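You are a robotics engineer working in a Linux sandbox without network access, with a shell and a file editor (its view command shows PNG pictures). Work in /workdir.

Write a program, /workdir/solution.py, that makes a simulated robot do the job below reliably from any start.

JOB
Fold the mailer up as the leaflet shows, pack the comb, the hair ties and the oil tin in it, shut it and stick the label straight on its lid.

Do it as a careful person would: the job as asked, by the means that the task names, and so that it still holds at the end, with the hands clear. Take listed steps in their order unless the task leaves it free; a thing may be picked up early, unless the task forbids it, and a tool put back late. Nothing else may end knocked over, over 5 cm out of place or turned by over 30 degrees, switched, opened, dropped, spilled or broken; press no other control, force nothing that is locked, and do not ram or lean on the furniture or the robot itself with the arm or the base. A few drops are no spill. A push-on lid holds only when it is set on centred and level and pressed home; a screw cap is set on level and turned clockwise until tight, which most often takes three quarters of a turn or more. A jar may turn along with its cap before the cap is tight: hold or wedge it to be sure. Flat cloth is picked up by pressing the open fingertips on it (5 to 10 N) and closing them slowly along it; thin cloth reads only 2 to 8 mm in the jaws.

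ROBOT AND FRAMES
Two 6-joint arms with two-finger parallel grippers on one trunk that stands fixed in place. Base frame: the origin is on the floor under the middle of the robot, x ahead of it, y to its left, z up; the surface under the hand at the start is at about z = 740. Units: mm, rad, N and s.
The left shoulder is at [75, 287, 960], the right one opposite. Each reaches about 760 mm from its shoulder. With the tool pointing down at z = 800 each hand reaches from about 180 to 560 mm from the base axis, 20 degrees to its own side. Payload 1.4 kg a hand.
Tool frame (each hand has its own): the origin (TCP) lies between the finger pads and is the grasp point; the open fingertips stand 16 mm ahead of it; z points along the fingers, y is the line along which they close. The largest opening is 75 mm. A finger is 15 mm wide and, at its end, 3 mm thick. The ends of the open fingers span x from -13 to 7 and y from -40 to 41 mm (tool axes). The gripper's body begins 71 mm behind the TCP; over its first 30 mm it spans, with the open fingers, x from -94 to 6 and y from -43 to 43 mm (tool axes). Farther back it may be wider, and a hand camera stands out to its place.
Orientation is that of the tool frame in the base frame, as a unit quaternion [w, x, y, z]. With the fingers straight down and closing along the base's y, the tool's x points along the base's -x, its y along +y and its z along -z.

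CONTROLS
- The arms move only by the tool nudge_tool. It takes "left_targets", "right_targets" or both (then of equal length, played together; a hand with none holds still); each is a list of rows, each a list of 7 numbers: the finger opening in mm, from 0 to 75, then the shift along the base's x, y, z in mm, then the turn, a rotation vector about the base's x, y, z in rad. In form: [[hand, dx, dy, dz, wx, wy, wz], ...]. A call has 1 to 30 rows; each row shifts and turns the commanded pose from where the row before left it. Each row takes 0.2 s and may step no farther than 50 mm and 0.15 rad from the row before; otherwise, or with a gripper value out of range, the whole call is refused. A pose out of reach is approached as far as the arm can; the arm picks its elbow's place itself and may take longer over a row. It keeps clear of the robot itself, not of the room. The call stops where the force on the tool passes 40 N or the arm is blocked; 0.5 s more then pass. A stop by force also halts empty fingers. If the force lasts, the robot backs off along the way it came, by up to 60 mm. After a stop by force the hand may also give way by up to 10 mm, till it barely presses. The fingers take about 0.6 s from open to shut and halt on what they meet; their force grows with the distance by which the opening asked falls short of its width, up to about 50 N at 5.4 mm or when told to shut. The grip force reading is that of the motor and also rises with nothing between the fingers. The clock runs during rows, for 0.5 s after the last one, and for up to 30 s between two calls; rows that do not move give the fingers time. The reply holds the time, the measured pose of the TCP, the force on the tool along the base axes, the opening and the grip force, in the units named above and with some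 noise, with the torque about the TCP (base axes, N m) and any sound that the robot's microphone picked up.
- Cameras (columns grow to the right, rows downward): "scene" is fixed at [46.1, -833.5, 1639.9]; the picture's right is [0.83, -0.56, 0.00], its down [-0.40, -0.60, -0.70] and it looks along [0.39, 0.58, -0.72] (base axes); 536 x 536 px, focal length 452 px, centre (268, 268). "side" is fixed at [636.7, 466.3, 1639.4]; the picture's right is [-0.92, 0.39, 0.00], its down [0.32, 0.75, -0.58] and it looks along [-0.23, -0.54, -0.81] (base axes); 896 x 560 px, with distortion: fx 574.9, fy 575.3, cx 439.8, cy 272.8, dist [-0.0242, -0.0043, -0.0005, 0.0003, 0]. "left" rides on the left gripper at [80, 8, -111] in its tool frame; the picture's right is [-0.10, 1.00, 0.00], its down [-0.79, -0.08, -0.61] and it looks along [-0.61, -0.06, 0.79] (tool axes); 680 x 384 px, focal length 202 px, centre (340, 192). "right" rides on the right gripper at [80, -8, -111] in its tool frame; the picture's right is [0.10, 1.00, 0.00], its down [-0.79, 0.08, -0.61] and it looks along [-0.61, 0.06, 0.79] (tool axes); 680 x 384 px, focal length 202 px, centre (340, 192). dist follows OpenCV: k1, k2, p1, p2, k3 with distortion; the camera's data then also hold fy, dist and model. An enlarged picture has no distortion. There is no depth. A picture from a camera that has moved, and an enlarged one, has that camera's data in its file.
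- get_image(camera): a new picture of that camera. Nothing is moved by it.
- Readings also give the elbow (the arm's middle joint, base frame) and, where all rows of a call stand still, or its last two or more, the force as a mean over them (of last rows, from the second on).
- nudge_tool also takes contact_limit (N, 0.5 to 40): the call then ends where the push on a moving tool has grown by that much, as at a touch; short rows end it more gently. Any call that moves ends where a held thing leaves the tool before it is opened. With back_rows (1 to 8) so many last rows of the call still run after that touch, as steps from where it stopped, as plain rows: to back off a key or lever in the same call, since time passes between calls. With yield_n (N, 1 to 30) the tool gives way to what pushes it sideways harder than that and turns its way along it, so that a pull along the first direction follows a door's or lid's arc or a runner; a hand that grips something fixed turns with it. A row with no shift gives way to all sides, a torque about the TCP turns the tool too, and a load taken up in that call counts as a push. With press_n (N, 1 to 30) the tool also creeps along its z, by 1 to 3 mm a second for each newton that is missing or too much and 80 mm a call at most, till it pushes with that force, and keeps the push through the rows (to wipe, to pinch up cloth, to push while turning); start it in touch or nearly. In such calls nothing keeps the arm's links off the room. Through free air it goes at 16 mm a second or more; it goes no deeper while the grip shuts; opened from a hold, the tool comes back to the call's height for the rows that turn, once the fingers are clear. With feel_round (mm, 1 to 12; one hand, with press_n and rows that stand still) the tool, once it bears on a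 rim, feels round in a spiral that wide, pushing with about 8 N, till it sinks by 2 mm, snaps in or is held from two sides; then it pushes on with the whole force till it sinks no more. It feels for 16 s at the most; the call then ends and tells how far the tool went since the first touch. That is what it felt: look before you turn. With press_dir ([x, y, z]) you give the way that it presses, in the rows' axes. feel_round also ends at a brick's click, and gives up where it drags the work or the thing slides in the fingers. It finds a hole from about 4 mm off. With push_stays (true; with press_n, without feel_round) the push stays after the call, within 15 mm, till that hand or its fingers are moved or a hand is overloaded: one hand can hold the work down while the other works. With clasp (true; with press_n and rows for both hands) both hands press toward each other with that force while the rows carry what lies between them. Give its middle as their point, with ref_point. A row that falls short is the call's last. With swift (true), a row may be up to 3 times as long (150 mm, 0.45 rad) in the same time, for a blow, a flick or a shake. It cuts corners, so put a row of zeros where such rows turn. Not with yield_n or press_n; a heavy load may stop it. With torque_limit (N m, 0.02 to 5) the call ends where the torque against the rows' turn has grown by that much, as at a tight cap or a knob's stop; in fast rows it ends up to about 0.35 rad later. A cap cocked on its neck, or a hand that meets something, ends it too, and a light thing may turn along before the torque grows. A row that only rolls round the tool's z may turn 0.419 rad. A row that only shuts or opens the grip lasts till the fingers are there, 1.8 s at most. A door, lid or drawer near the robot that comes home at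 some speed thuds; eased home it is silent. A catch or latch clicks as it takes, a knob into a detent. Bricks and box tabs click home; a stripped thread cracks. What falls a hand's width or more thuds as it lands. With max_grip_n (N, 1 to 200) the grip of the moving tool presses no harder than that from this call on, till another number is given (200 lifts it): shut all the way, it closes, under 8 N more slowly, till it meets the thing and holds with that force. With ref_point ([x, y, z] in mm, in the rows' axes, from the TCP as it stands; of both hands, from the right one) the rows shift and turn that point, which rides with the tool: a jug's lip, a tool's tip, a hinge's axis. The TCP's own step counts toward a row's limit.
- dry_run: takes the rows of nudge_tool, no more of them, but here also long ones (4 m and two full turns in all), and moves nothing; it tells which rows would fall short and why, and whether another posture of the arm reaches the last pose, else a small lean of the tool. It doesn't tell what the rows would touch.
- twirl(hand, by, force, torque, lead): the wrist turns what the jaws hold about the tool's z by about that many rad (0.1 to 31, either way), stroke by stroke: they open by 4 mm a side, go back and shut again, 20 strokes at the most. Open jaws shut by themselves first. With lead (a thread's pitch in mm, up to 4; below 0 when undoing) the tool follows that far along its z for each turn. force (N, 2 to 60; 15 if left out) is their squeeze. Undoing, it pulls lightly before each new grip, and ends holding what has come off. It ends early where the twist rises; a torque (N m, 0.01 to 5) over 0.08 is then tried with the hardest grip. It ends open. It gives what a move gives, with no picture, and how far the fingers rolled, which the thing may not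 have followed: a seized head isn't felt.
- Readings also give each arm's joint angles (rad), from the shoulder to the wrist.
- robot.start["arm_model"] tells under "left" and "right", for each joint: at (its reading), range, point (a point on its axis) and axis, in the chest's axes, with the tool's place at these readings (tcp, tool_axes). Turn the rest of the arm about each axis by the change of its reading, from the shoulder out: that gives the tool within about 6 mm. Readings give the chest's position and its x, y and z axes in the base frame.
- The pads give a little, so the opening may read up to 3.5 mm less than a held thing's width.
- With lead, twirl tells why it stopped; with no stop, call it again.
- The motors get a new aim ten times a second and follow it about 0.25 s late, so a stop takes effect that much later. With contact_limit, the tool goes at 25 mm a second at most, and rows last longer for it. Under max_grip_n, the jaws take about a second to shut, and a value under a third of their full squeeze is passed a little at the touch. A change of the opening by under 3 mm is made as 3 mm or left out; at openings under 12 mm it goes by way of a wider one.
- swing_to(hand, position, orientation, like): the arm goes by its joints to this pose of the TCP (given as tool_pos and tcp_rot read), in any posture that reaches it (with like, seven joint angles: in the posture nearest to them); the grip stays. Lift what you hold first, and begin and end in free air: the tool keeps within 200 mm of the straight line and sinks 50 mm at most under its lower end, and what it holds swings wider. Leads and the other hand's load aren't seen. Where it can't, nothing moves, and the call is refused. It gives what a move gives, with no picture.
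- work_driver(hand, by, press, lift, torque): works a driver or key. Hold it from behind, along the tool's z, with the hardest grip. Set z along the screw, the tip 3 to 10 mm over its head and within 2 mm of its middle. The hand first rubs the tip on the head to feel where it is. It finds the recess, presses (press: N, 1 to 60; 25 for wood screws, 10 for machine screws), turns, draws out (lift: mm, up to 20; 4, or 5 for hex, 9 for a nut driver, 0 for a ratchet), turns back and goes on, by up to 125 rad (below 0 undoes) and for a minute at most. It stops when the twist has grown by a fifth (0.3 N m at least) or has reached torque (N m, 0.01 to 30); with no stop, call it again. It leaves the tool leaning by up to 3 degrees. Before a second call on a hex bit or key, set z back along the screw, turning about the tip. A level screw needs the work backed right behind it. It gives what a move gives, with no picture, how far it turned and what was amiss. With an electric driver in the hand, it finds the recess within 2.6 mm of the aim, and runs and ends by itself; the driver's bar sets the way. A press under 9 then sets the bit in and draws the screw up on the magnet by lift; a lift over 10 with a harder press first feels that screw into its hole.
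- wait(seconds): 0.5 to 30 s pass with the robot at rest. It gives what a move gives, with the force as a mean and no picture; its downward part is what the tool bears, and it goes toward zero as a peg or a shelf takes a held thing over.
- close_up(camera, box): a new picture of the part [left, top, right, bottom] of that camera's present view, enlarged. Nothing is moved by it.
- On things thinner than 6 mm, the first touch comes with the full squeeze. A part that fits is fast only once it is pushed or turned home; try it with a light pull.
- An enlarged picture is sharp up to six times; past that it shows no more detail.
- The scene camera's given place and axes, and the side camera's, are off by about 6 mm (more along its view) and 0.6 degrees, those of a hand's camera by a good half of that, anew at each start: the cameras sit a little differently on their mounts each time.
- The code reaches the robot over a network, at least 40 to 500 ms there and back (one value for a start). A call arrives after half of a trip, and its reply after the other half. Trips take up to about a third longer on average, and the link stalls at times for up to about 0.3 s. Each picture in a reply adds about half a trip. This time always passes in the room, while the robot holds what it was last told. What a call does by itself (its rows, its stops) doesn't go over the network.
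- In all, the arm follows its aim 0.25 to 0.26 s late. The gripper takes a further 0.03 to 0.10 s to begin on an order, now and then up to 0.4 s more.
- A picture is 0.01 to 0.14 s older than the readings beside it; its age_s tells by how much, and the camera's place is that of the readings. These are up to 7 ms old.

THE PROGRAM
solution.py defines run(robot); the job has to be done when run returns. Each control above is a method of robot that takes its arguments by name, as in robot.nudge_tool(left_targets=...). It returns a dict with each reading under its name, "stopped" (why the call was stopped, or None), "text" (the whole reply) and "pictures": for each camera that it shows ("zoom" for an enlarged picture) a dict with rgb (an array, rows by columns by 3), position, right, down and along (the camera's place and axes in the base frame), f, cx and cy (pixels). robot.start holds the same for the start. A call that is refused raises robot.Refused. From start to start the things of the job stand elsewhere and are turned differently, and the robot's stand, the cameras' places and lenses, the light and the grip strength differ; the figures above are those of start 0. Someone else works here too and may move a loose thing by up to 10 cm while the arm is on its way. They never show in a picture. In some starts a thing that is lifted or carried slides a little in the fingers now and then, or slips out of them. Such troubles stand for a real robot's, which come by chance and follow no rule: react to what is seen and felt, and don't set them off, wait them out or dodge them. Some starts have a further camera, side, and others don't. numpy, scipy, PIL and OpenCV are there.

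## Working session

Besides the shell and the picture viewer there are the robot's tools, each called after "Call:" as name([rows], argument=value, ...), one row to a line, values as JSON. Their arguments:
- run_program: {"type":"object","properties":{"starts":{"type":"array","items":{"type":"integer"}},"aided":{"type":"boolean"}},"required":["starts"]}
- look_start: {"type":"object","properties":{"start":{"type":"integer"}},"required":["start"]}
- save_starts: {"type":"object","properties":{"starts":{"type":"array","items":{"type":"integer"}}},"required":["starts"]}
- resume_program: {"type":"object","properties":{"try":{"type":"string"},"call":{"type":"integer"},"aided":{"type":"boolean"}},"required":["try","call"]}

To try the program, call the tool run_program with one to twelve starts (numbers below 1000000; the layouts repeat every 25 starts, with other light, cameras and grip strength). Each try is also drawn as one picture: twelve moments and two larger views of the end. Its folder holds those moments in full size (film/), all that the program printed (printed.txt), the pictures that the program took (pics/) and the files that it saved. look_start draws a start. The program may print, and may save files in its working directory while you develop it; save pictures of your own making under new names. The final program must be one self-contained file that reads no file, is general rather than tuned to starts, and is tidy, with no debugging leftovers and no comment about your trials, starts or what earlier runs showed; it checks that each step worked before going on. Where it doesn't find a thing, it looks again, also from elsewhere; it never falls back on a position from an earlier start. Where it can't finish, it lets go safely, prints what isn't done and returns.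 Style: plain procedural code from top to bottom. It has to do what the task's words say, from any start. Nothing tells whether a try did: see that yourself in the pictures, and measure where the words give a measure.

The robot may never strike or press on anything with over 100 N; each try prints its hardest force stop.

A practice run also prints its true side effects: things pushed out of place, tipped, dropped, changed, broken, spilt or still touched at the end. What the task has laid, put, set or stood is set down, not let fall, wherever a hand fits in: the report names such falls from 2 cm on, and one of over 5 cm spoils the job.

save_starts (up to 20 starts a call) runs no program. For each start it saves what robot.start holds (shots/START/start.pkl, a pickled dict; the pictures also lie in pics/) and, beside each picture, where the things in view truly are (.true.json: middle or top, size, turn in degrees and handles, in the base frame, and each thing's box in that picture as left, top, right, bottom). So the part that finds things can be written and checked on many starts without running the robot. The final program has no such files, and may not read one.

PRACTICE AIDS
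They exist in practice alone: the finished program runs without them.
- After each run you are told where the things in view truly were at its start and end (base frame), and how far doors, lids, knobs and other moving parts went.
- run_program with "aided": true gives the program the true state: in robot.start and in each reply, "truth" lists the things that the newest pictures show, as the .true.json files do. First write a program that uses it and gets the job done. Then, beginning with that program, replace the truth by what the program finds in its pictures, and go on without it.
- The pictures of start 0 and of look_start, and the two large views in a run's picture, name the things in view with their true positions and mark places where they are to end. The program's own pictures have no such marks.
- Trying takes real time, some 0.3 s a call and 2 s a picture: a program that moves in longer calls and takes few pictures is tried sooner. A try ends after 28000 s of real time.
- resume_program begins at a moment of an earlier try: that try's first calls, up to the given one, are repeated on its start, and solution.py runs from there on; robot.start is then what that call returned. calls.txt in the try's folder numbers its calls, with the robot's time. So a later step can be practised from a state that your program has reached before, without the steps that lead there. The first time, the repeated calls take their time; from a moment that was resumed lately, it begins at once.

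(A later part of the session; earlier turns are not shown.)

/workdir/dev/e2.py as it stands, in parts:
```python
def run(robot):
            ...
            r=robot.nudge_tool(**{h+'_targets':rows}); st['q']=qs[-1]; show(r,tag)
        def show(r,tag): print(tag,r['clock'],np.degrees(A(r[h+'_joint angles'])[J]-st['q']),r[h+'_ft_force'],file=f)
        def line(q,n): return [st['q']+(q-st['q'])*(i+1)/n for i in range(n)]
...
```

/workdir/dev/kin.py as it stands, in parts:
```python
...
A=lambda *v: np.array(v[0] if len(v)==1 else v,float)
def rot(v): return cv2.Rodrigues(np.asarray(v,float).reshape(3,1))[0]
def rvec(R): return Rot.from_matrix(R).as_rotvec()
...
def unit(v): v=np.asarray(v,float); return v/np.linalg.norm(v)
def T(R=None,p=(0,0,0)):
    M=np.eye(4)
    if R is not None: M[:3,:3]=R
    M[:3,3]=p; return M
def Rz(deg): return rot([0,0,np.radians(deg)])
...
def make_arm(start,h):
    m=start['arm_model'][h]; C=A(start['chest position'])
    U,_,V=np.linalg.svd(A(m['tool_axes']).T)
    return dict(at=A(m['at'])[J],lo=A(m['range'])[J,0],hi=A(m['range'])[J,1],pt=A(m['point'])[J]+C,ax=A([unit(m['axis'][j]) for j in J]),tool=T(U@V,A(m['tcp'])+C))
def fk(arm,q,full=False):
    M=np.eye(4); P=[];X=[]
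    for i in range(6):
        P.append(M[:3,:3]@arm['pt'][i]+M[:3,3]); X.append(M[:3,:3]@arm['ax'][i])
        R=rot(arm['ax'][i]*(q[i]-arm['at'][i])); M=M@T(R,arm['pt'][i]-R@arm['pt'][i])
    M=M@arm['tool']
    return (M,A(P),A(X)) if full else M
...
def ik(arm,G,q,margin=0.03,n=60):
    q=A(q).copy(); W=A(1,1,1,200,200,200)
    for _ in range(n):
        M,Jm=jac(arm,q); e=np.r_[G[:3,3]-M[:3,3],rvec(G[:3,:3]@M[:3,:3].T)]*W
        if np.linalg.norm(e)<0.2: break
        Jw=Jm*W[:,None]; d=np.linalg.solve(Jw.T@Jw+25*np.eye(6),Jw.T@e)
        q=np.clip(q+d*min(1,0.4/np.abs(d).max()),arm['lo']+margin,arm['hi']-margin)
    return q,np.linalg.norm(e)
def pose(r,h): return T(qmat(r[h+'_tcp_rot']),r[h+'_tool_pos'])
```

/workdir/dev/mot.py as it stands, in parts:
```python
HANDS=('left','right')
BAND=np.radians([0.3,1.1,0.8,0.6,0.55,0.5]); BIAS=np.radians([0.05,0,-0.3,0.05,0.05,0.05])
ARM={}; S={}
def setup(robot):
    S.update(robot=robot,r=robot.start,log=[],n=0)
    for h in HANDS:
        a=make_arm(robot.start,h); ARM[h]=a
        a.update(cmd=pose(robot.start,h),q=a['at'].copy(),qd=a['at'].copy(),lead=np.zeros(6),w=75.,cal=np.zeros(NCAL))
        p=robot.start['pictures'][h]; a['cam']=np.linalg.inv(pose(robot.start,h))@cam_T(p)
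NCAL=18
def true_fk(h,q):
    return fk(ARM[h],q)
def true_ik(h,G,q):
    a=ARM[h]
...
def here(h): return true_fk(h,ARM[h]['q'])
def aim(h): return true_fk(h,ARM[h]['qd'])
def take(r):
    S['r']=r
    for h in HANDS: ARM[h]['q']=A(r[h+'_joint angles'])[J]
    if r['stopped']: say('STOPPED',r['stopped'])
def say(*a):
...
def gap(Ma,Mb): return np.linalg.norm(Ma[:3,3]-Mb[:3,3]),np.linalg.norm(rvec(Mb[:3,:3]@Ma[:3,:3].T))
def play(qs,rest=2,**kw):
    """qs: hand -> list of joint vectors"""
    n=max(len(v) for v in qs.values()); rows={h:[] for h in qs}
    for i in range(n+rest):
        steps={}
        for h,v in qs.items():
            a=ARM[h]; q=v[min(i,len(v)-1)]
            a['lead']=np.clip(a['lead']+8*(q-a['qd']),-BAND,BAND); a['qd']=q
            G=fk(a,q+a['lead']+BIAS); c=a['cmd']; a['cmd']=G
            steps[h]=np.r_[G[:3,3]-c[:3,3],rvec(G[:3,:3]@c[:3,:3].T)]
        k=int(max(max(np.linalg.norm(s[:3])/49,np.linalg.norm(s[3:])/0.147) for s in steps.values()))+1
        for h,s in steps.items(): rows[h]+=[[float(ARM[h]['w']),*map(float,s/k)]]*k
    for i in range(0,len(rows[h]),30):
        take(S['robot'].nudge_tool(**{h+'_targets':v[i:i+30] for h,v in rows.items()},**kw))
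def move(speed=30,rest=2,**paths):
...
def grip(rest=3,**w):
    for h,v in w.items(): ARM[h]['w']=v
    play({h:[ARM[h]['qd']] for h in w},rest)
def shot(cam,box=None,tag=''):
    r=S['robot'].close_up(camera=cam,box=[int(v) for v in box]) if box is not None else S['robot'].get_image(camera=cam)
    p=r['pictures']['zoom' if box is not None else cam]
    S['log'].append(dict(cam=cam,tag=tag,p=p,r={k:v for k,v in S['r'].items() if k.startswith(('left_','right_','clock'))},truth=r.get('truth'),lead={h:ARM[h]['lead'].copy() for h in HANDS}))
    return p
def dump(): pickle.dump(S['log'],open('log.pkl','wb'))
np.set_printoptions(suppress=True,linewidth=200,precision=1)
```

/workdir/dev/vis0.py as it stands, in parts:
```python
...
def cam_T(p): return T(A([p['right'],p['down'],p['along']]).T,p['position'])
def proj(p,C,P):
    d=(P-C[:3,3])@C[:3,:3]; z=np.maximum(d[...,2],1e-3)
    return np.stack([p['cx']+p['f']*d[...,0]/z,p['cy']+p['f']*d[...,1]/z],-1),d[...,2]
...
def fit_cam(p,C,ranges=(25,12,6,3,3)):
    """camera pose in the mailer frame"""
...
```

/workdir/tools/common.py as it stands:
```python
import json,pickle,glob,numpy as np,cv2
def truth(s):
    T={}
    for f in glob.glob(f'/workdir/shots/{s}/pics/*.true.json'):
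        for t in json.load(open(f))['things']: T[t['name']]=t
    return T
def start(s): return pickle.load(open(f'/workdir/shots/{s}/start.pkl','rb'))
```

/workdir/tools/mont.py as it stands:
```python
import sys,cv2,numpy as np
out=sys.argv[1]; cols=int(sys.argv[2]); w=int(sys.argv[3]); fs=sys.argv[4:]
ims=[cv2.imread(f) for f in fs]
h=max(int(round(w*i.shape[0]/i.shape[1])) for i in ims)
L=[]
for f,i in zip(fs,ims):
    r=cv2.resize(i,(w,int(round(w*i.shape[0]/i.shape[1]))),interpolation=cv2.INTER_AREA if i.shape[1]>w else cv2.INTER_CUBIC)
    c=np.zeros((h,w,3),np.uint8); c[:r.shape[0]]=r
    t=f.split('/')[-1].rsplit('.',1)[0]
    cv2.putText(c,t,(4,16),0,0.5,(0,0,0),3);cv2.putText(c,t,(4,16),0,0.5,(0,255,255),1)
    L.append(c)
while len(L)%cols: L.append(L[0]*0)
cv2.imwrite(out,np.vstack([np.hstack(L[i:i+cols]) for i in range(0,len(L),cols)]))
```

```bash
cd /workdir; d=$(ls -d runs/* | tail -1); cat $d/out.txt;  python3 tools/mont.py view/a.png 2 680 $d/pics/*zoom.png
```

```text
5 right [ 1.4 -0.3  4. ] [-0.1 -0.3 -0.5  0.3  0.   0.1]
8 right [ 0.3 -0.9 -0.4] [-0.1 -0.1  0.3 -0.2 -0.1 -0.1]
11 right [-0.3 -1.8 -9.7] [-0.1  1.4 -0.2  0.1  0.  -0.2]
14 right [-2.  -0.  -4.3] [ 0.1  0.5  0.2 -0.1 -0.2  0.1]
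18 right [-0.9  1.5  2.4] [ 0.1 -0.7  0.6 -0.5 -0.2  0.1]
21 right [ 0.5 -0.6  2. ] [-0.1 -0.1 -0.2  0.3 -0.1  0.3]
26 right [-1.2 -1.  -4.6] [-0.1  0.6  0.1  0.  -0.3 -0. ]
29 right [-1.5 -0.2 -3.1] [ 0.1  0.3  0.1 -0.  -0.1 -0.1]
33 right [-1.5 -0.5 -1.5] [0.2 0.1 0.2 0.  0.4 0.3]
37 right [ 0.8 -0.5 -0.9] [ 0.   0.1 -0.1  0.   0.4 -0.2]
42 right [-2.2  1.8 -0.5] [ 0.3 -0.   0.1 -0.1 -0.3  0.3]
47 right [ 0.1 -0.7 -1.6] [-0.1  0.3 -0.  -0.  -0.1  0. ]
50 right [0.3 1.  0.3] [ 0.1 -0.2  0.2 -0.4 -0.1  0.1]
55 right [0.4 1.2 1.9] [ 0.1 -0.1 -0.2  0.1  0.   0.2]
59 right [-0.5  0.4 -0.3] [ 0.2  0.2 -0.2  0.2  0.2  0.1]
62 right [-1.1 -1.3 -0.5] [-0.   0.1 -0.1  0.5  0.3  0. ]
71 left [-3.1 -1.8  1.9] [ 0.3 -0.3  0.2  0.1 -0.4 -0. ]
74 left [-1.4 -2.9 -1.4] [ 0.3  0.7 -0.9  0.5 -0.3  0.2]
77 left [-2.5 -1.3 -6.1] [ 0.3  0.7  0.1 -0.1 -0.1  0.1]
80 left [-0.9 -1.6 -3.1] [ 0.1  0.9 -0.9  0.4 -0.2  0.3]
84 left [ 0.2 -1.   1. ] [-0.   0.  -0.4  0.1 -0.2  0.2]
87 left [-0.7  0.5  3.5] [-0.  -0.3 -0.2  0.5 -0.1  0.4]
92 left [-0.3 -0.5 -4.2] [ 0.1  0.4  0.2 -0.5 -0.1 -0.3]
95 left [-1.1 -0.8 -1.1] [ 0.1  0.3 -0.2  0.3 -0.2 -0.1]
99 left [-0.3 -0.9 -0.2] [ 0.2  0.1 -0.2  0.2  0.4  0.5]
103 left [ 1.2 -0.1 -0.3] [ 0.1  0.1 -0.3  0.2  0.4 -0. ]
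108 left [-2.  -2.1  0.1] [ 0.2  0.1 -0.3  0.3 -0.5  0.1]
113 left [ 1.6 -0.1 -1.2] [-0.1  0.5 -0.4  0.  -0.1 -0.2]
116 left [ 0.8 -1.3  0.3] [ 0.1  0.2 -0.3  0.  -0.1 -0. ]
121 left [ 1.3 -1.9  1. ] [ 0.1  0.1 -0.4 -0.1  0.   0.2]
125 left [-0.2  0.4  0.9] [ 0.   0.1 -0.4  0.5  0.1  0.2]
128 left [-0.1  0.5 -1.5] [ 0.2  0.2 -0.1 -0.   0.6  0.4]
```

View /workdir/view/a.png

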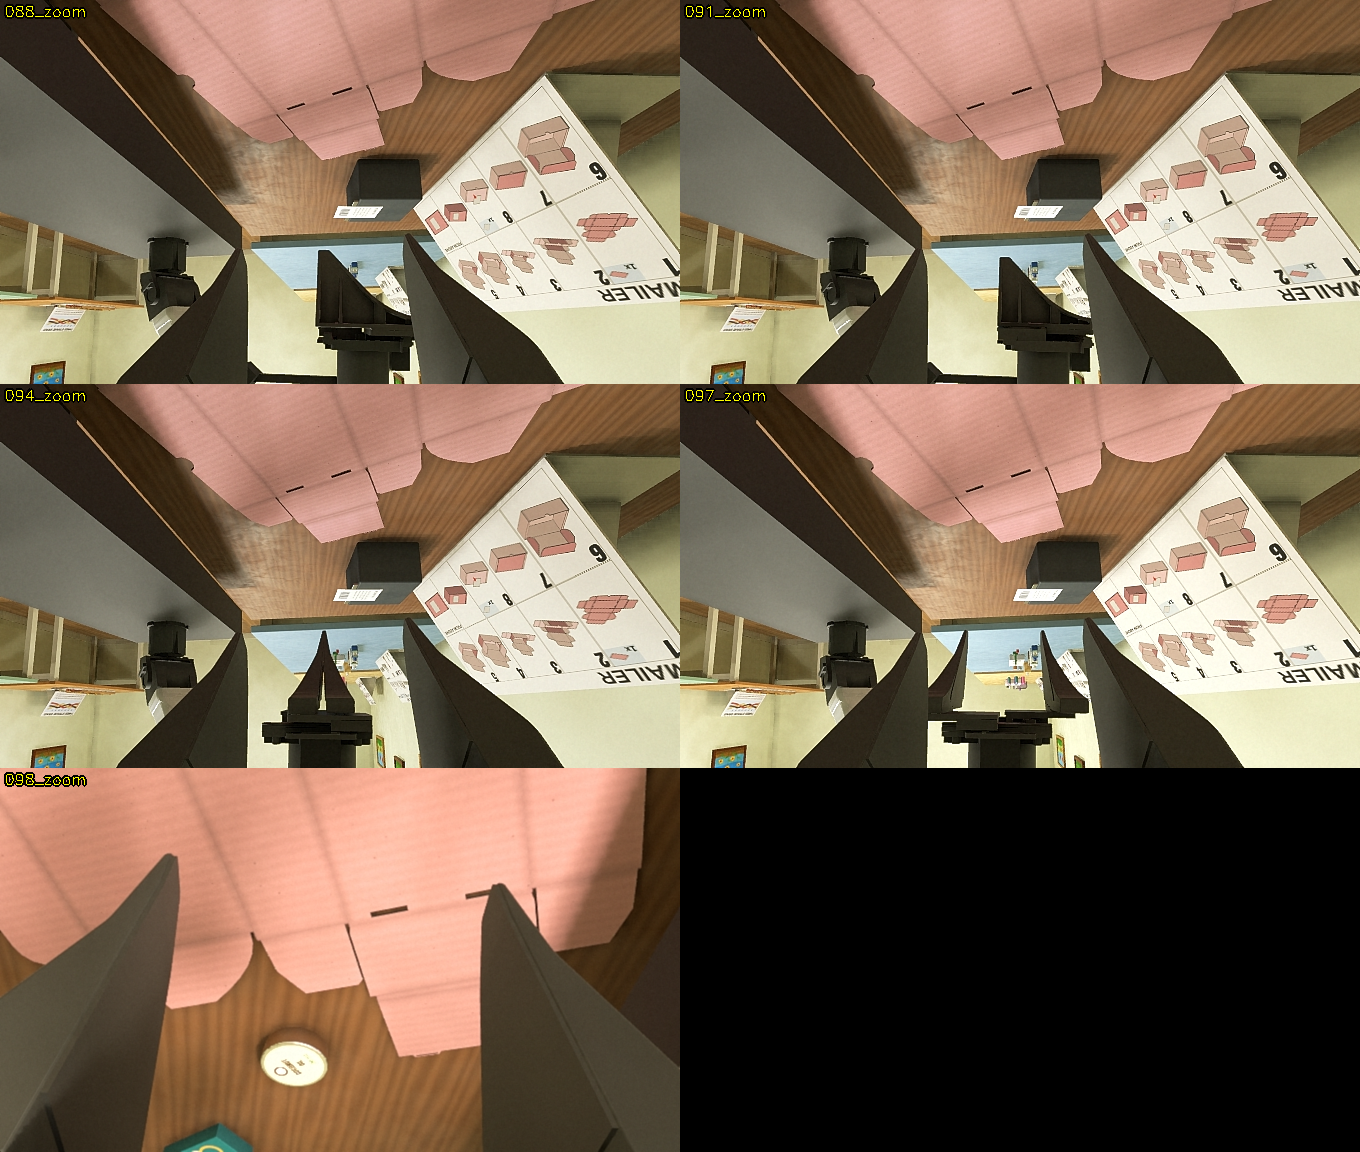

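```bash
cd /workdir; cat > /tmp/a.py <<'E'
import sys; sys.path[:0]=['tools','dev']
from common import *
exec(open('dev/kin.py').read()+open('dev/vis0.py').read())
from scipy.optimize import least_squares
np.set_printoptions(suppress=True,linewidth=200,precision=2)
S=start(22); log=pickle.load(open('runs/008_start22/log.pkl','rb'))
Mb=T(Rz(-68.4),(313.3,-3.6,740))
def grav(arm,q):
    M,P,X=fk(arm,q,True)
    pts=[(1,(P[1]+P[2])/2,1.5),(2,(P[2]+P[3])/2,1.0),(3,(P[3]+P[4])/2,0.45),(4,P[5],0.4),(5,(M@[-35,0,-100,1])[:3],0.7)]
    return A([sum(X[j]@np.cross(p-P[j],[0,0,-9.81*m])/1000 for k,p,m in pts if k>=j) for j in range(6)])
for h in('left','right'):
    arm=make_arm(S,h); X0=np.linalg.inv(pose(S,h))@cam_T(S['pictures'][h]); D=[]
    for L in log:
        if L['tag']!='cal' or L['cam']!=h: continue
        p=L['p']; C0=cam_T(p); C,n,e,_,_=fit_cam(p,np.linalg.inv(Mb)@C0)
        q,_=ik(arm,C0@np.linalg.inv(X0),A(L['r'][h+'_joint angles'])[J],0)
        D.append((q,Mb@C,grav(arm,q),L['lead'][h],n,e))
    print(h,[(d[4],round(d[5],2)) for d in D])
    for name,use in(('off+cam',[1,1,0,0,0]),('+flex',[1,1,1,0,0]),('+flex+base',[1,1,1,1,0]),('+flex+base+play',[1,1,1,1,1])):
        def res(x,show=False):
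            y=x.reshape(5,6)*A(use)[:,None]; out=[]
            for q,C,g,l,n,e in D:
                M=T(rot(np.radians(y[3,3:])),y[3,:3])@T(p=(-300,0,-740))@fk(arm,q+np.radians(y[0]+y[2]*g+y[4]*np.sign(l)))@X0@T(rot(np.radians(y[1,3:])),y[1,:3]); M=T(p=(300,0,740))@M
                a=M@np.linalg.inv(X0); b=C@np.linalg.inv(X0)
                out.append(np.r_[a[:3,3]-b[:3,3],np.degrees(rvec(a[:3,:3]@b[:3,:3].T))*3])
            if show: return A(out)
            return np.r_[A(out).ravel(),0.5*x/np.r_[[2]*6,3,3,3,.35,.35,.35,[.5]*6,3,3,3,.5,.5,.5,[.3]*6]]
        r=least_squares(res,np.zeros(30)); o=res(r.x,True)
        print(name,'rms',np.sqrt((o**2).mean(0))/[1,1,1,3,3,3]); print(r.x.reshape(5,6)[np.array(use)>0])
    print(o/[1,1,1,3,3,3])
E
python3 /tmp/a.py
```

```text
left [(np.int64(248), np.float64(0.27)), (np.int64(220), np.float64(0.38)), (np.int64(248), np.float64(0.3)), (np.int64(205), np.float64(0.24)), (np.int64(165), np.float64(0.18)), (np.int64(174), np.float64(0.27)), (np.int64(195), np.float64(0.25)), (np.int64(205), np.float64(0.2)), (np.int64(191), np.float64(0.12)), (np.int64(216), np.float64(0.27)), (np.int64(211), np.float64(0.14)), (np.int64(219), np.float64(0.26)), (np.int64(227), np.float64(0.34)), (np.int64(180), np.float64(0.26)), (np.int64(221), np.float64(0.34)), (np.int64(332), np.float64(0.29))]
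off+cam rms [0.74 0.88 1.57 0.29 0.2  0.29]
[[-0.3   0.22  0.28 -0.06  0.45  2.17]
 [-3.4  -1.21 -3.73  0.2   0.15  0.16]]
+flex rms [0.73 0.9  1.41 0.24 0.17 0.29]
[[-0.29 -0.74  1.16  0.04  0.49  2.17]
 [-3.38 -1.89 -2.99  0.19  0.13  0.14]
 [-0.    0.08 -0.19  0.44 -0.17  0.22]]
+flex+base rms [0.79 0.92 0.64 0.17 0.13 0.26]
[[-0.57  0.04  0.65 -0.03 -0.24  2.4 ]
 [-2.96 -1.73 -2.93  0.16  0.11  0.1 ]
 [ 0.    0.02 -0.    0.24  0.29  0.13]
 [ 3.15 -0.05  1.34  0.36 -0.94 -0.42]]
+flex+base+play rms [0.49 0.72 0.42 0.17 0.12 0.14]
[[-0.54 -0.2   1.15  0.16 -0.11  2.44]
 [-3.13 -1.23 -3.67  0.15  0.11  0.1 ]
 [-0.    0.07 -0.13  0.17  0.2   0.01]
 [ 3.8  -0.72  1.23  0.16 -1.07 -0.44]
 [-0.13 -0.1  -0.06 -0.09 -0.11 -0.07]]
[[-0.28  0.11 -0.81 -0.04  0.04 -0.1 ]
 [ 0.89  0.67 -0.03 -0.13  0.04  0.  ]
 [-0.21  0.28 -0.23 -0.06  0.05 -0.09]
 [ 0.37 -0.35  0.39  0.03  0.2  -0.1 ]
 [-0.73  0.66  0.5   0.    0.06  0.05]
 [-0.52  0.77  0.02 -0.36 -0.21  0.2 ]
 [ 0.51 -0.4   0.03  0.14  0.2  -0.  ]
 [ 0.48  0.75 -0.24 -0.17 -0.22 -0.09]
 [-0.71  1.18  0.58 -0.11 -0.01  0.06]
 [-0.02 -0.88 -0.15  0.03  0.02 -0.12]
 [-0.58 -0.18  0.67  0.09  0.1  -0.01]
 [-0.32 -0.86 -0.52  0.25 -0.09  0.05]
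 [-0.15 -0.93 -0.62  0.23  0.04  0.26]
 [ 0.46  0.71 -0.05 -0.24 -0.17 -0.36]
 [ 0.42 -1.22  0.34  0.2  -0.06 -0.03]
 [ 0.29 -0.28  0.07  0.12 -0.    0.14]]
right [(np.int64(233), np.float64(0.24)), (np.int64(188), np.float64(0.25)), (np.int64(237), np.float64(0.26)), (np.int64(178), np.float64(0.26)), (np.int64(156), np.float64(0.2)), (np.int64(144), np.float64(0.17)), (np.int64(184), np.float64(0.26)), (np.int64(204), np.float64(0.26)), (np.int64(233), np.float64(0.19)), (np.int64(176), np.float64(0.18)), (np.int64(176), np.float64(0.19)), (np.int64(207), np.float64(0.25)), (np.int64(196), np.float64(0.18)), (np.int64(173), np.float64(0.22)), (np.int64(260), np.float64(0.21)), (np.int64(305), np.float64(0.18))]
off+cam rms [2.13 2.43 2.9  0.34 0.6  0.32]
[[ 1.16 -1.8   3.39 -4.38  0.31 -0.38]
 [ 0.98  0.87  3.78 -0.27 -0.01 -0.06]]
+flex rms [1.48 2.02 1.09 0.42 0.37 0.27]
[[ 1.24 -5.2   2.66 -4.46  0.47 -0.25]
 [ 0.69 -0.44  6.45 -0.12  0.08  0.02]
 [-0.    0.24  0.28  0.26  1.99  0.22]]
+flex+base rms [0.85 1.   0.44 0.17 0.11 0.22]
[[ 0.78 -0.15  0.48 -4.1  -0.07 -1.16]
 [ 0.77 -0.04  6.75  0.1   0.19  0.07]
 [-0.    0.05  0.05  0.52  0.73  0.04]
 [-8.14 -4.28  6.18 -0.12 -0.72 -0.61]]
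+flex+base+play rms [0.42 0.63 0.45 0.16 0.08 0.15]
[[ 0.75 -0.12  0.32 -3.98 -0.1  -1.18]
 [ 0.86  0.97  6.27  0.09  0.19  0.07]
 [-0.    0.05  0.04  0.48  0.46 -0.06]
 [-8.54 -4.59  5.15 -0.07 -0.68 -0.63]
 [-0.16 -0.05 -0.03 -0.01 -0.15 -0.04]]
[[-0.08  0.63 -0.25 -0.11 -0.07  0.05]
 [-0.33 -0.23 -0.33  0.12 -0.02  0.04]
 [-0.14  0.21  0.08  0.02 -0.05  0.01]
 [ 0.25  0.03  0.02  0.03 -0.06 -0.01]
 [ 0.53 -0.85  0.45  0.14  0.03  0.24]
 [ 0.26 -0.53  0.54 -0.    0.09  0.09]
 [ 0.02  0.54 -0.19  0.01 -0.03  0.01]
 [-0.07  0.44 -0.41 -0.04  0.03 -0.26]
 [ 0.42  0.83  0.03  0.06  0.17  0.03]
 [ 0.81 -1.32 -0.85  0.38  0.2   0.28]
 [ 0.46 -0.28 -0.09  0.1   0.05  0.03]
 [-0.12 -0.25 -0.9   0.07 -0.06 -0.03]
 [-0.35 -0.32  0.36  0.03  0.03  0.03]
 [-1.03  1.28  0.49 -0.45 -0.09 -0.33]
 [-0.25 -0.18  0.33  0.07 -0.08  0.02]
 [-0.15  0.12  0.59 -0.06  0.   -0.1 ]]
```

```bash
cd /workdir; cat > /tmp/a.py <<'E'
import sys; sys.path[:0]=['tools','dev']
from common import *
exec(open('dev/kin.py').read()+open('dev/vis0.py').read())
np.set_printoptions(suppress=True,linewidth=200,precision=2)
S=start(22); log=pickle.load(open('runs/008_start22/log.pkl','rb'))
cal={'left':[-3.13,-1.23,-3.67,0.15,0.11,0.1],'right':[0.86,0.97,6.27,0.09,0.19,0.07]}
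ims=[]
for h in('left','right'):
    X0=np.linalg.inv(pose(S,h))@cam_T(S['pictures'][h]); print(X0)
    X=X0@T(rot(np.radians(cal[h][3:])),cal[h][:3])
    p=[L['p'] for L in log if L['cam']==h][1]
    k=7; im=cv2.resize(p['rgb'][140:210,260:420,::-1],None,fx=k,fy=k,interpolation=cv2.INTER_CUBIC)
    for XX,col in((X0,(255,0,0)),(X,(0,255,0))):
        for x in(7,-8):
            for y in(-40,-37.5,37.5,40):
                u,_=proj(p,XX,A(x,y,16)); u=(u-[260,140])*k; cv2.circle(im,(int(u[0]),int(u[1])),2,col,-1)
    ims.append(im)
G=[L['p'] for L in log if L['tag']=='g']
cr=[cv2.resize(G[i]['rgb'][230:384,240:440,::-1],None,fx=2.8,fy=2.8,interpolation=cv2.INTER_CUBIC) for i in(1,2)]
cr=[np.clip((c/255.)**0.55*255,0,255).astype('u1') for c in cr]
print(G[1]['f'],G[1]['position'])
cv2.imwrite('view/a.png',np.vstack(ims+[np.hstack(cr)]))
E
python3 /tmp/a.py
```

```text
[[  -0.1    -0.79   -0.61   80.61]
 [   1.     -0.08   -0.06    7.99]
 [  -0.     -0.61    0.79 -110.34]
 [   0.      0.      0.      1.  ]]
[[   0.09   -0.79   -0.61   79.75]
 [   1.      0.07    0.06   -7.96]
 [   0.     -0.61    0.79 -111.8 ]
 [   0.      0.      0.      1.  ]]
322.5 [ 357.2  265.9 1019.4]
```

View /workdir/view/a.png

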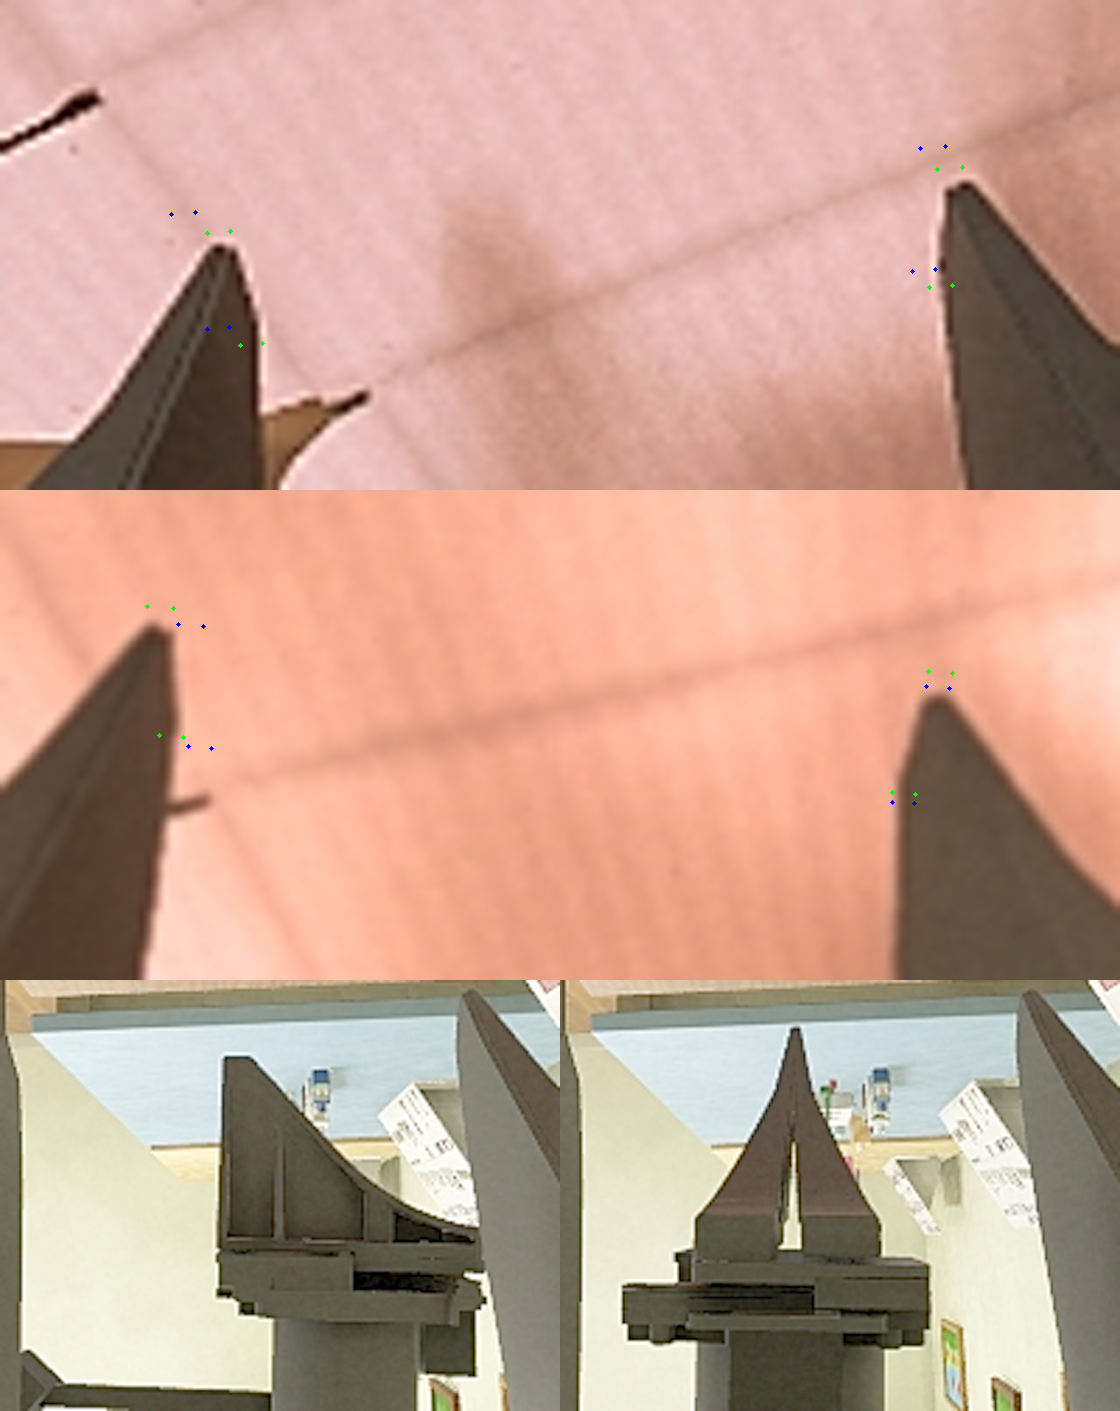

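```bash
cd /workdir
python3 - <<'E'
s=open('dev/mot.py').read()
s=s.replace('''NCAL=18
def true_fk(h,q):
    return fk(ARM[h],q)''','''NCAL=18
PLAY=np.radians([0.14,0.07,0.05,0.05,0.12,0.05])
def true_fk(h,q,cal=None):
    a=ARM[h]; c=a['cal'] if cal is None else cal; R=rot(np.radians(c[9:12])); o=a['pt'][0]
    return T(R,o-R@o+c[6:9])@fk(a,q+np.radians(c[:6]))
def mount(h,cal=None):
    c=ARM[h]['cal'] if cal is None else cal
    return ARM[h]['cam']@T(rot(np.radians(c[15:18])),c[12:15])
def seen_q(h,p):
    a=ARM[h]
    return ik(a,cam_T(p)@np.linalg.inv(a['cam']),a['q'],-0.1)[0]-PLAY*a['lead']/BAND
def calibrate(views,B):
    from scipy.optimize import least_squares
    prior=np.r_[[2.5]*6,5,5,5,.7,.7,.7,3,3,3,.35,.35,.35]
    def res(x):
        Bx=B@T(Rz(x[2]),(x[0],x[1],0)); cal=dict(left=x[3:21],right=x[21:]); out=[x[3:]/np.r_[prior,prior]]
        for h,q,C in views:
            a=true_fk(h,q,cal[h]); b=Bx@C@np.linalg.inv(mount(h,cal[h]))
            out.append(np.r_[(a[:3,3]-b[:3,3])/0.8,np.degrees(rvec(a[:3,:3]@b[:3,:3].T))/0.2])
        return np.concatenate(out)
    r=least_squares(res,np.r_[0,0,0,ARM['left']['cal'],ARM['right']['cal']],loss='soft_l1',f_scale=2); x=r.x
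    ARM['left']['cal'],ARM['right']['cal']=x[3:21],x[21:]
    say('cal',x[:3],x[3:21],x[21:],np.sqrt(np.mean(r.fun[36:]**2)))
    return B@T(Rz(x[2]),(x[0],x[1],0))
def trim(*hs,tol=1.2,n=3):
    for _ in range(n):
        bad=[h for h in hs if gap(here(h),aim(h))[0]>tol]
        if not bad: return
        for h in bad:
            a=ARM[h]; e=a['qd']-a['q']; big=np.abs(e)>np.radians([0.08,0.1,0.1,0.2,0.25,0.4])
            tot=a['lead']+a['extra']; stuck=e*(tot+e)<0
            a['extra']=np.where(big,np.where(np.sign(e)==np.sign(a['lead']),a['extra']+e,np.sign(e)*BAND-a['lead']),a['extra'])
        play({h:[ARM[h]['qd']] for h in bad},2)
def tool(z,x):
    z=unit(z); x=unit(A(x)-z*(z@A(x))); return A([x,np.cross(z,x),z]).T
def tip(R,p,at=(0,0,16)): return T(R,A(p)-R@A(at))
def angles():
    return {t['name'][7:]:t['now'] for t in S['r'].get('truth',[]) if 'now' in t and abs(t['now'])>0}''')
s=s.replace("cal=np.zeros(NCAL))","cal=np.zeros(NCAL),extra=np.zeros(6))")
s=s.replace("""            a['lead']=np.clip(a['lead']+8*(q-a['qd']),-BAND,BAND); a['qd']=q
            G=fk(a,q+a['lead']+BIAS)""","""            a['extra']*=np.exp(-np.abs(q-a['qd'])/0.03)
            a['lead']=np.clip(a['lead']+8*(q-a['qd']),-BAND,BAND); a['qd']=q
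            G=fk(a,q+a['lead']+BIAS+a['extra'])""")
s=s.replace("""    if r['stopped']: say""","""    S.setdefault('trace',[]).append({h:(ARM[h]['q'].copy(),ARM[h]['qd'].copy(),ARM[h]['lead']+ARM[h]['extra']+BIAS,r[h+'_ft_force'],r[h+'_torque']) for h in HANDS})
    if r['stopped']: say""")
s=s.replace("def dump(): pickle.dump(S['log'],open('log.pkl','wb'))","def dump(): pickle.dump(S['log'],open('log.pkl','wb')); pickle.dump(S['trace'],open('trace.pkl','wb'))")
open('dev/mot.py','w').write(s)
E
cat > /tmp/a.py <<'E'
import sys; sys.path[:0]=['tools','dev']
from common import *
exec(open('dev/kin.py').read()+open('dev/vis0.py').read()+open('dev/mot.py').read())
class R: start=start(22)
setup(R); log=pickle.load(open('runs/008_start22/log.pkl','rb'))
say=print
Mb=T(Rz(-68.4),(313.3,-3.6,740)); V=[]
for L in log:
    if L['tag']!='cal': continue
    h=L['cam']; p=L['p']; ARM[h]['q']=A(L['r'][h+'_joint angles'])[J]; ARM[h]['lead']=L['lead'][h]
    V.append((h,seen_q(h,p),fit_cam(p,np.linalg.inv(Mb)@cam_T(p))[0]))
t=time.time(); B=calibrate(V,Mb); print(time.time()-t)
open('dev/cal22.py','w').write(f"CAL={ {h:np.round(ARM[h]['cal'],3).tolist() for h in HANDS} }\nB0=A({np.round(B,5).tolist()})\n")
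E
python3 /tmp/a.py
cat > dev/e4.py <<'E'
def W(x,y,z): return (S['B']@[x,y,z,1])[:3]
def D(x,y,z): return S['B'][:3,:3]@A(x,y,z)
def rep(tag,h):
    M=np.linalg.inv(S['B'])@here(h); G=np.linalg.inv(S['B'])@aim(h)
    say(tag,h,'tip',(M@[0,0,16,1])[:3],'aim',(G@[0,0,16,1])[:3],'F',S['B'][:3,:3].T@A(S['r'][h+'_ft_force']),'dq',np.degrees(ARM[h]['q']-ARM[h]['qd']),angles())
def zoom(cam,P,rad,tag=''):
    p=S['robot'].start['pictures'][cam]; u,z=proj(p,cam_T(p),A(P)); r=rad*p['f']/z; H,Wd=p['rgb'].shape[:2]
    return shot(cam,[max(0,u[0]-r),max(0,u[1]-r),min(Wd,u[0]+r),min(H,u[1]+r)],tag)
def run(robot):
    setup(robot); S['B']=B0
    for h in HANDS: ARM[h]['cal']=A(CAL[h]); ARM[h]['w']=0
    Rr=tool((0,0,-1),(-1,-0.6,0))
    Rl=tool(D(1,0,-1.2),D(0,-1,0))
    move(right=tip(Rr,W(30,20,40)),left=tip(Rl,W(-175,90,60)),rest=4)
    move(speed=10,right=tip(Rr,W(30,20,10)),left=tip(Rl,W(-165,90,10))); trim(*HANDS); rep('above','right'); rep('above','left')
    for z in (4,0,-4,-8):
        move(speed=10,right=tip(Rr,W(30,20,z))); rep('press','right')
    for z in (3,0,-2):
        move(speed=10,left=tip(Rl,W(-165,90,z))); rep('press','left')
    zoom('scene',W(-140,90,0),90)
    for x in (-155,-150,-145,-140):
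        move(speed=5,left=tip(Rl,W(x,90,0))); rep('push','left')
    zoom('scene',W(-140,90,0),90)
    for x,z in ((-140,4),(-140,8),(-140,12),(-138,17),(-128,17),(-115,17)):
        move(speed=3,left=tip(Rl,W(x,90,z))); zoom('scene',W(-140,90,0),90); grip(left=0,rest=0); rep('lift','left')
    move(speed=10,left=tip(Rl,W(-170,90,20)));zoom('scene',W(-140,90,0),90); grip(left=0,rest=0); rep('free','left')
    dump()
E
cat > tools/mk.sh <<'E'
cd /workdir; cat "$@" > solution.py; python3 -m py_compile solution.py
E
sh tools/mk.sh dev/kin.py dev/vis0.py dev/mot.py dev/cal22.py dev/e4.py
```

```text
cal [-3.9  8.7  1.4] [-1.4  0.9  0.4 -0.1 -0.2  2.4  1.1  1.5 -0.   0.3 -1.1  0.1 -3.1 -1.3 -3.7  0.2  0.1  0.1] [ 1.3  0.8  0.4 -4.2 -0.2 -1.2 -1.1 -1.5  4.6 -0.2 -0.7  0.1  0.8  1.3  5.6  0.1  0.2  0.1] 0.7561516765168371
2.7539095878601074
```

Call:
run_program(starts=[22], aided=true)

```text
start 22: the program ran to its end; ended at 46 s after 39 calls; force stops 0; side effects: kit box is still touched; picture: runs/009_start22/film.png
truly, at the start (base frame, mm): mailer middle [313.0, -4.0, 741.0], turned -68.0 degrees; comb middle [619.0, 320.0, 748.0], turned 14.0 degrees; mailer inside top [317.0, -2.0, 743.0], turned -68.0 degrees; hair ties middle [435.0, 397.0, 748.0], turned 43.0 degrees; oil tin middle [360.0, 240.0, 749.0], turned -49.0 degrees; label middle [412.0, -304.0, 815.0], turned -96.0 degrees; mailer front wall middle [228.0, -37.0, 741.0], turned to 0.0 degrees (shut 90.0, open 0.0); mailer left inner wall middle [239.0, 184.0, 741.0], turned to 0.0 degrees (shut 90.0, open 0.0); mailer left back ear middle [352.0, 142.0, 741.0], turned to 0.0 degrees (shut 90.0, open 0.0); mailer left wall top middle [252.0, 152.0, 741.0], turned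 to 0.0 degrees (shut 90.0, open 0.0); mailer right front ear middle [274.0, -149.0, 741.0], turned to -0.0 degrees (shut 90.0, open 0.0); mailer left outer wall middle [265.0, 118.0, 741.0], turned to -0.0 degrees (shut 90.0, open 0.0); mailer left front ear middle [185.0, 76.0, 741.0], turned to -0.0 degrees (shut 90.0, open 0.0); mailer right outer wall middle [362.0, -125.0, 741.0], turned to -0.0 degrees (shut 90.0, open 0.0); mailer left lid wing middle [442.0, 167.0, 741.0], turned to 0.0 degrees (shut 90.0, open 0.0); mailer back wall middle [399.0, 30.0, 741.0], turned to -0.0 degrees (shut 90.0, open 0.0)
truly, at the end (base frame, mm): mailer middle [314.0, -6.0, 741.0], turned -69.0 degrees; comb middle [619.0, 320.0, 748.0], turned 14.0 degrees; mailer inside top [318.0, -5.0, 743.0], turned -69.0 degrees; hair ties middle [435.0, 397.0, 748.0], turned 43.0 degrees; oil tin middle [361.0, 240.0, 749.0], turned -48.0 degrees; label middle [412.0, -304.0, 815.0], turned -96.0 degrees; mailer left back ear middle [354.0, 140.0, 742.0], turned to 0.0 degrees (shut 90.0, open 0.0); mailer back wall middle [399.0, 27.0, 741.0], turned to 0.0 degrees (shut 90.0, open 0.0); mailer left wall top middle [254.0, 150.0, 742.0], turned to -0.0 degrees (shut 90.0, open 0.0); mailer left inner wall middle [241.0, 182.0, 742.0], turned to -0.0 degrees (shut 90.0, open 0.0); mailer right outer wall middle [361.0, -128.0, 741.0], turned to 0.0 degrees (shut 90.0, open 0.0); mailer left outer wall middle [267.0, 116.0, 741.0], turned to 0.0 degrees (shut 90.0, open 0.0); mailer right back ear middle [442.0, -86.0, 742.0], turned to 0.0 degrees (shut 90.0, open 0.0); mailer front wall middle [229.0, -39.0, 742.0], turned to 0.0 degrees (shut 90.0, open 0.0); mailer left lid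 wing middle [443.0, 163.0, 742.0], turned to -0.0 degrees (shut 90.0, open 0.0); mailer right wall top middle [374.0, -162.0, 742.0], turned to -0.0 degrees (shut 90.0, open 0.0)
truly, parts that move: mailer front wall turns from 90 (shut) to 0 (open) degrees: 0 at the start, 0 to 0 on the way, 0 at the end; mailer left inner wall turns from 90 (shut) to 0 (open) degrees: 0 at the start, 0 to 0 on the way, -0 at the end; mailer left back ear turns from 90 (shut) to 0 (open) degrees: 0 at the start, -0.1 to 0 on the way, 0 at the end; mailer left wall top turns from 90 (shut) to 0 (open) degrees: 0 at the start, 0 to 0 on the way, -0 at the end; mailer right front ear turns from 90 (shut) to 0 (open) degrees: -0 at the start, -0 to -0 on the way, -0 at the end; mailer left outer wall turns from 90 (shut) to 0 (open) degrees: -0 at the start, -0 to -0 on the way, 0 at the end; mailer left front ear turns from 90 (shut) to 0 (open) degrees: -0 at the start, -0 to -0 on the way, -0 at the end; mailer right outer wall turns from 90 (shut) to 0 (open) degrees: -0 at the start, -0 to -0 on the way, 0 at the end
```

```bash
cd /workdir; d=$(ls -d runs/* | tail -1); cat $d/out.txt;  python3 tools/mont.py view/a.png 3 400 $d/pics/*zoom.png
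```

```text
9 above right tip [30.  20.3  9.7] aim [30.1 19.9 10. ] F [-0.1  0.9  1.2] dq [ 0.1  0.   0.  -0.1  0.2 -0.1] {}
9 above left tip [-166.1   89.3   10.2] aim [-165.1   89.9   10. ] F [ 0.7  2.4 -1.5] dq [-0.1 -0.1 -0.   0.5  0.1  0.1] {}
10 press right tip [30.3 19.5  4.7] aim [30.1 19.9  4. ] F [-0.6  0.7  1.8] dq [ 0.1 -0.3  0.3 -0.1  0.2 -0.1] {}
12 press right tip [29.8 18.7  2.2] aim [30.1 19.9  0. ] F [-0.6  1.8  4.9] dq [ 0.2 -0.4  0.3  0.2  0.2 -0.1] {}
13 press right tip [29.5 19.4  2.5] aim [30.1 19.9 -4. ] F [ 0.4 -0.1  6.8] dq [ 0.2 -0.9  0.1  0.7  0.2 -0.1] {}
14 press right tip [29.7 19.   1.7] aim [30.1 19.9 -8. ] F [-0.1 -0.6  8.1] dq [ 0.2 -1.3 -0.   1.3  0.2 -0.1] {}
16 press left tip [-166.1   88.4    4.2] aim [-165.1   89.9    3.1] F [ 0.2 -1.7  2.4] dq [-0.1 -0.4  0.1  0.7  0.1  0.1] {}
17 press left tip [-166.4   88.4    1.5] aim [-165.   90.    0.] F [ 0.1 -1.9  4. ] dq [-0.1 -0.5  0.   1.1  0.1  0.1] {}
18 press left tip [-165.1   87.9    1.5] aim [-165.   90.   -2.] F [-1.1 -2.7  5.8] dq [-0.1 -0.7  0.1  1.1 -0.4  0.1] {}
20 push left tip [-153.4   94.4    3.4] aim [-155.1   90.1   -0. ] F [-0.9  0.  -0.1] dq [-0.  -0.6 -0.4  0.3  0.   0. ] {}
22 push left tip [-149.7   93.     2.9] aim [-150.    90.1   -0. ] F [-4.2 -2.1  3.4] dq [-0.2 -0.6 -0.2  0.3 -0.  -0. ] {}
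23 push left tip [-149.2   92.5    2.7] aim [-145.    90.1   -0. ] F [-7.2 -1.7  6.3] dq [-1.  -0.6 -0.1  1.2 -0.2 -0.7] {'left back ear': -0.1}
25 push left tip [-145.7   94.2    3. ] aim [-140.    90.1   -0. ] F [-8.  -1.6  7.4] dq [-1.2 -0.8 -0.3  1.8  0.1 -0.9] {'left back ear': -0.1}
28 lift left tip [-146.1   93.9    3.3] aim [-140.   90.    4.] F [-5.1  1.2  1.5] dq [-1.  -0.3 -0.4  1.5  0.8 -0.8] {}
30 lift left tip [-142.9   92.2    5.3] aim [-140.   90.    8.] F [-1.2  0.8 -0.8] dq [-0.   0.1 -0.4  0.8  1.3 -0.3] {}
33 lift left tip [-141.4   95.1   10. ] aim [-140.   90.   12.] F [-0.2  1.7 -1.8] dq [-0.   0.1 -0.4 -0.   1.3 -0.1] {}
36 lift left tip [-139.    94.4   14.7] aim [-138.   90.   17.] F [-0.2  0.6 -2.2] dq [ 0.   0.3 -0.6  0.3  1.2  0.2] {}
39 lift left tip [-128.2   91.7   16. ] aim [-128.    90.1   17. ] F [-0.6 -0.7  0.9] dq [ 0.1  0.1 -0.3  0.2  0.6  0.2] {}
42 lift left tip [-114.5   90.6   16.8] aim [-115.    90.1   17. ] F [-0.9 -2.   1.1] dq [ 0.1  0.  -0.2  0.2  0.2 -0. ] {}
46 free left tip [-170.    90.4   19.3] aim [-170.   90.   20.] F [ 1.3  1.6 -0.9] dq [ 0.1 -0.   0.  -0.2  0.4  0.5] {}
```

View /workdir/view/a.png

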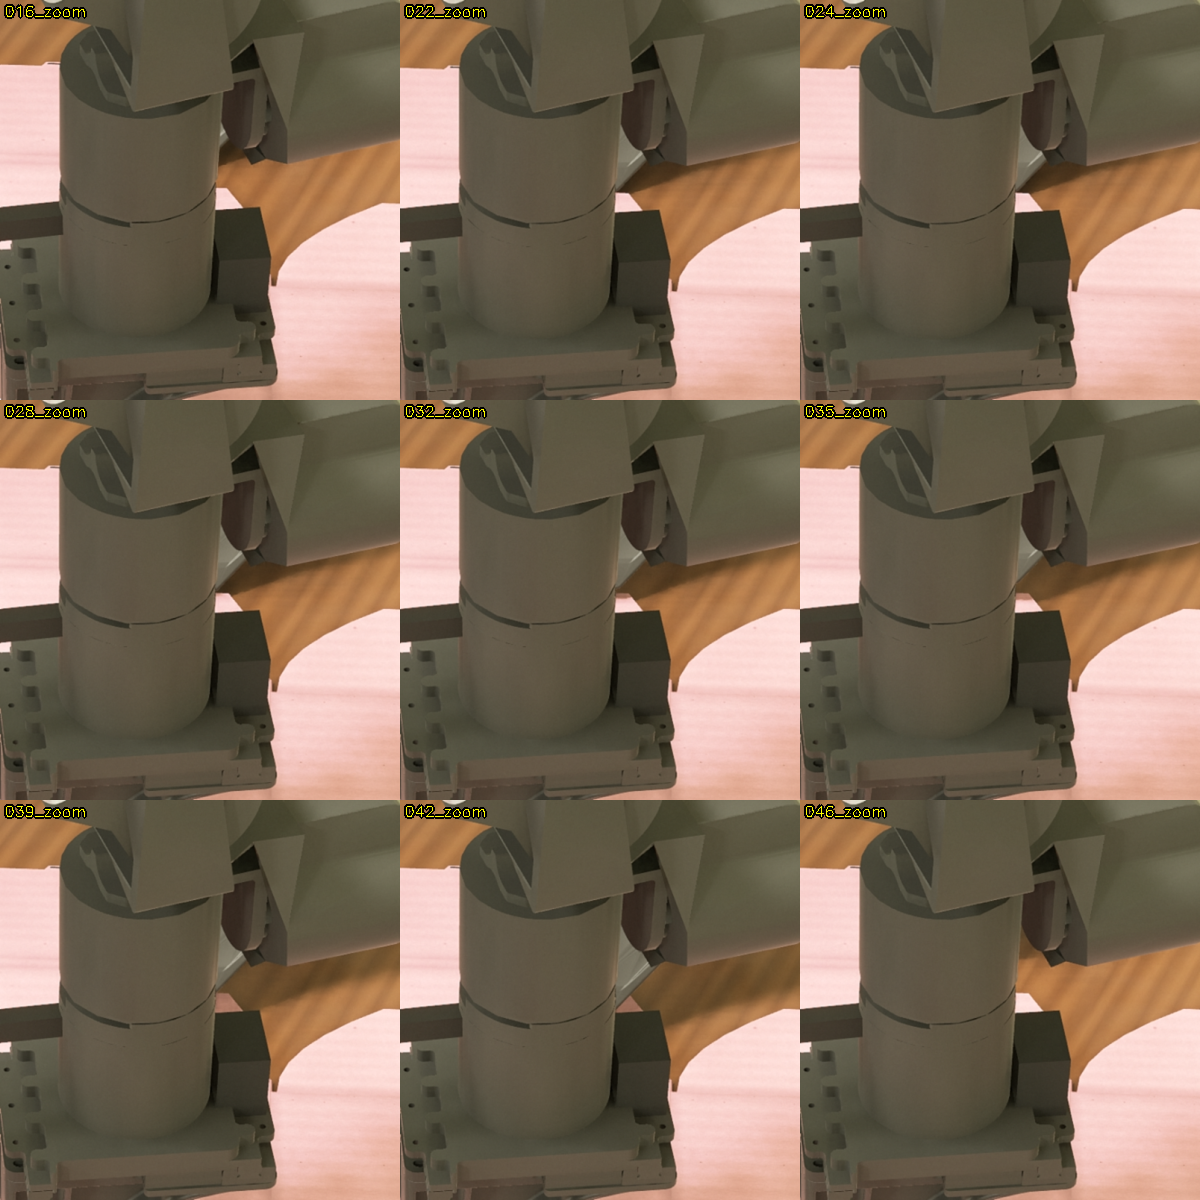

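```bash
cd /workdir; python3 - <<'E'
s=open('dev/e4.py').read()
open('dev/dbg.py','w').write(s[:s.index('def run')])
E
cat > dev/e5.py <<'E'
def run(robot):
    setup(robot); S['B']=B0
    for h in HANDS: ARM[h]['cal']=A(CAL[h]); ARM[h]['w']=0
    Rl=tool((0,0,-1),(-1,0.6,0))
    ARM['right']['w']=40
    move(left=tip(Rl,W(-20,20,40)),right=tip(tool((0,0,-1),D(0,-1,0)),W(140,90,60)),rest=4)
    move(speed=10,left=tip(Rl,W(-20,20,8))); move(speed=5,left=tip(Rl,W(-20,20,-14))); rep('hold','left')
    zoom('scene',W(140,90,0),90)
    for w,tilt in ((40,15),(40,0),(40,30),(0,0)):
        R=tool(D(-np.sin(np.radians(tilt)),0,-np.cos(np.radians(tilt))),D(0,-1,0))
        sg=np.sign(R[:,1]@D(1,0,0)); at=(0,sg*w/2 if w else -sg*2.5,16); ARM['right']['w']=w
        say('variant',w,tilt)
        P=lambda x,z: tip(R,W(x,85,z),at)
        move(speed=10,right=P(160,10)); trim('right')
        move(speed=5,right=P(158,-1)); rep('down','right')
        move(speed=3,right=P(146,-1)); rep('push','right')
        for x,z in ((145,3),(145,7),(145,11),(143,16)):
            move(speed=2,right=P(x,z)); rep('lift','right')
        zoom('scene',W(140,90,0),90); shot('right')
        if angles().get('right back ear',0)>5: break
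        move(speed=10,right=P(160,20))
    else: dump(); return
    for x,z in ((130,20),(120,25),(110,30),(100,35),(90,35),(80,30),(70,25)):
        move(speed=5,right=P(x,z)); rep('bend','right')
        move(speed=10,right=P(155,z)); rep('free','right')
        zoom('scene',W(140,90,0),90)
        move(speed=10,right=P(155,10));  move(speed=10,right=P(135,12))
    dump()
E
sh tools/mk.sh dev/kin.py dev/vis0.py dev/mot.py dev/cal22.py dev/dbg.py dev/e5.py
```

```text
(no output)
```

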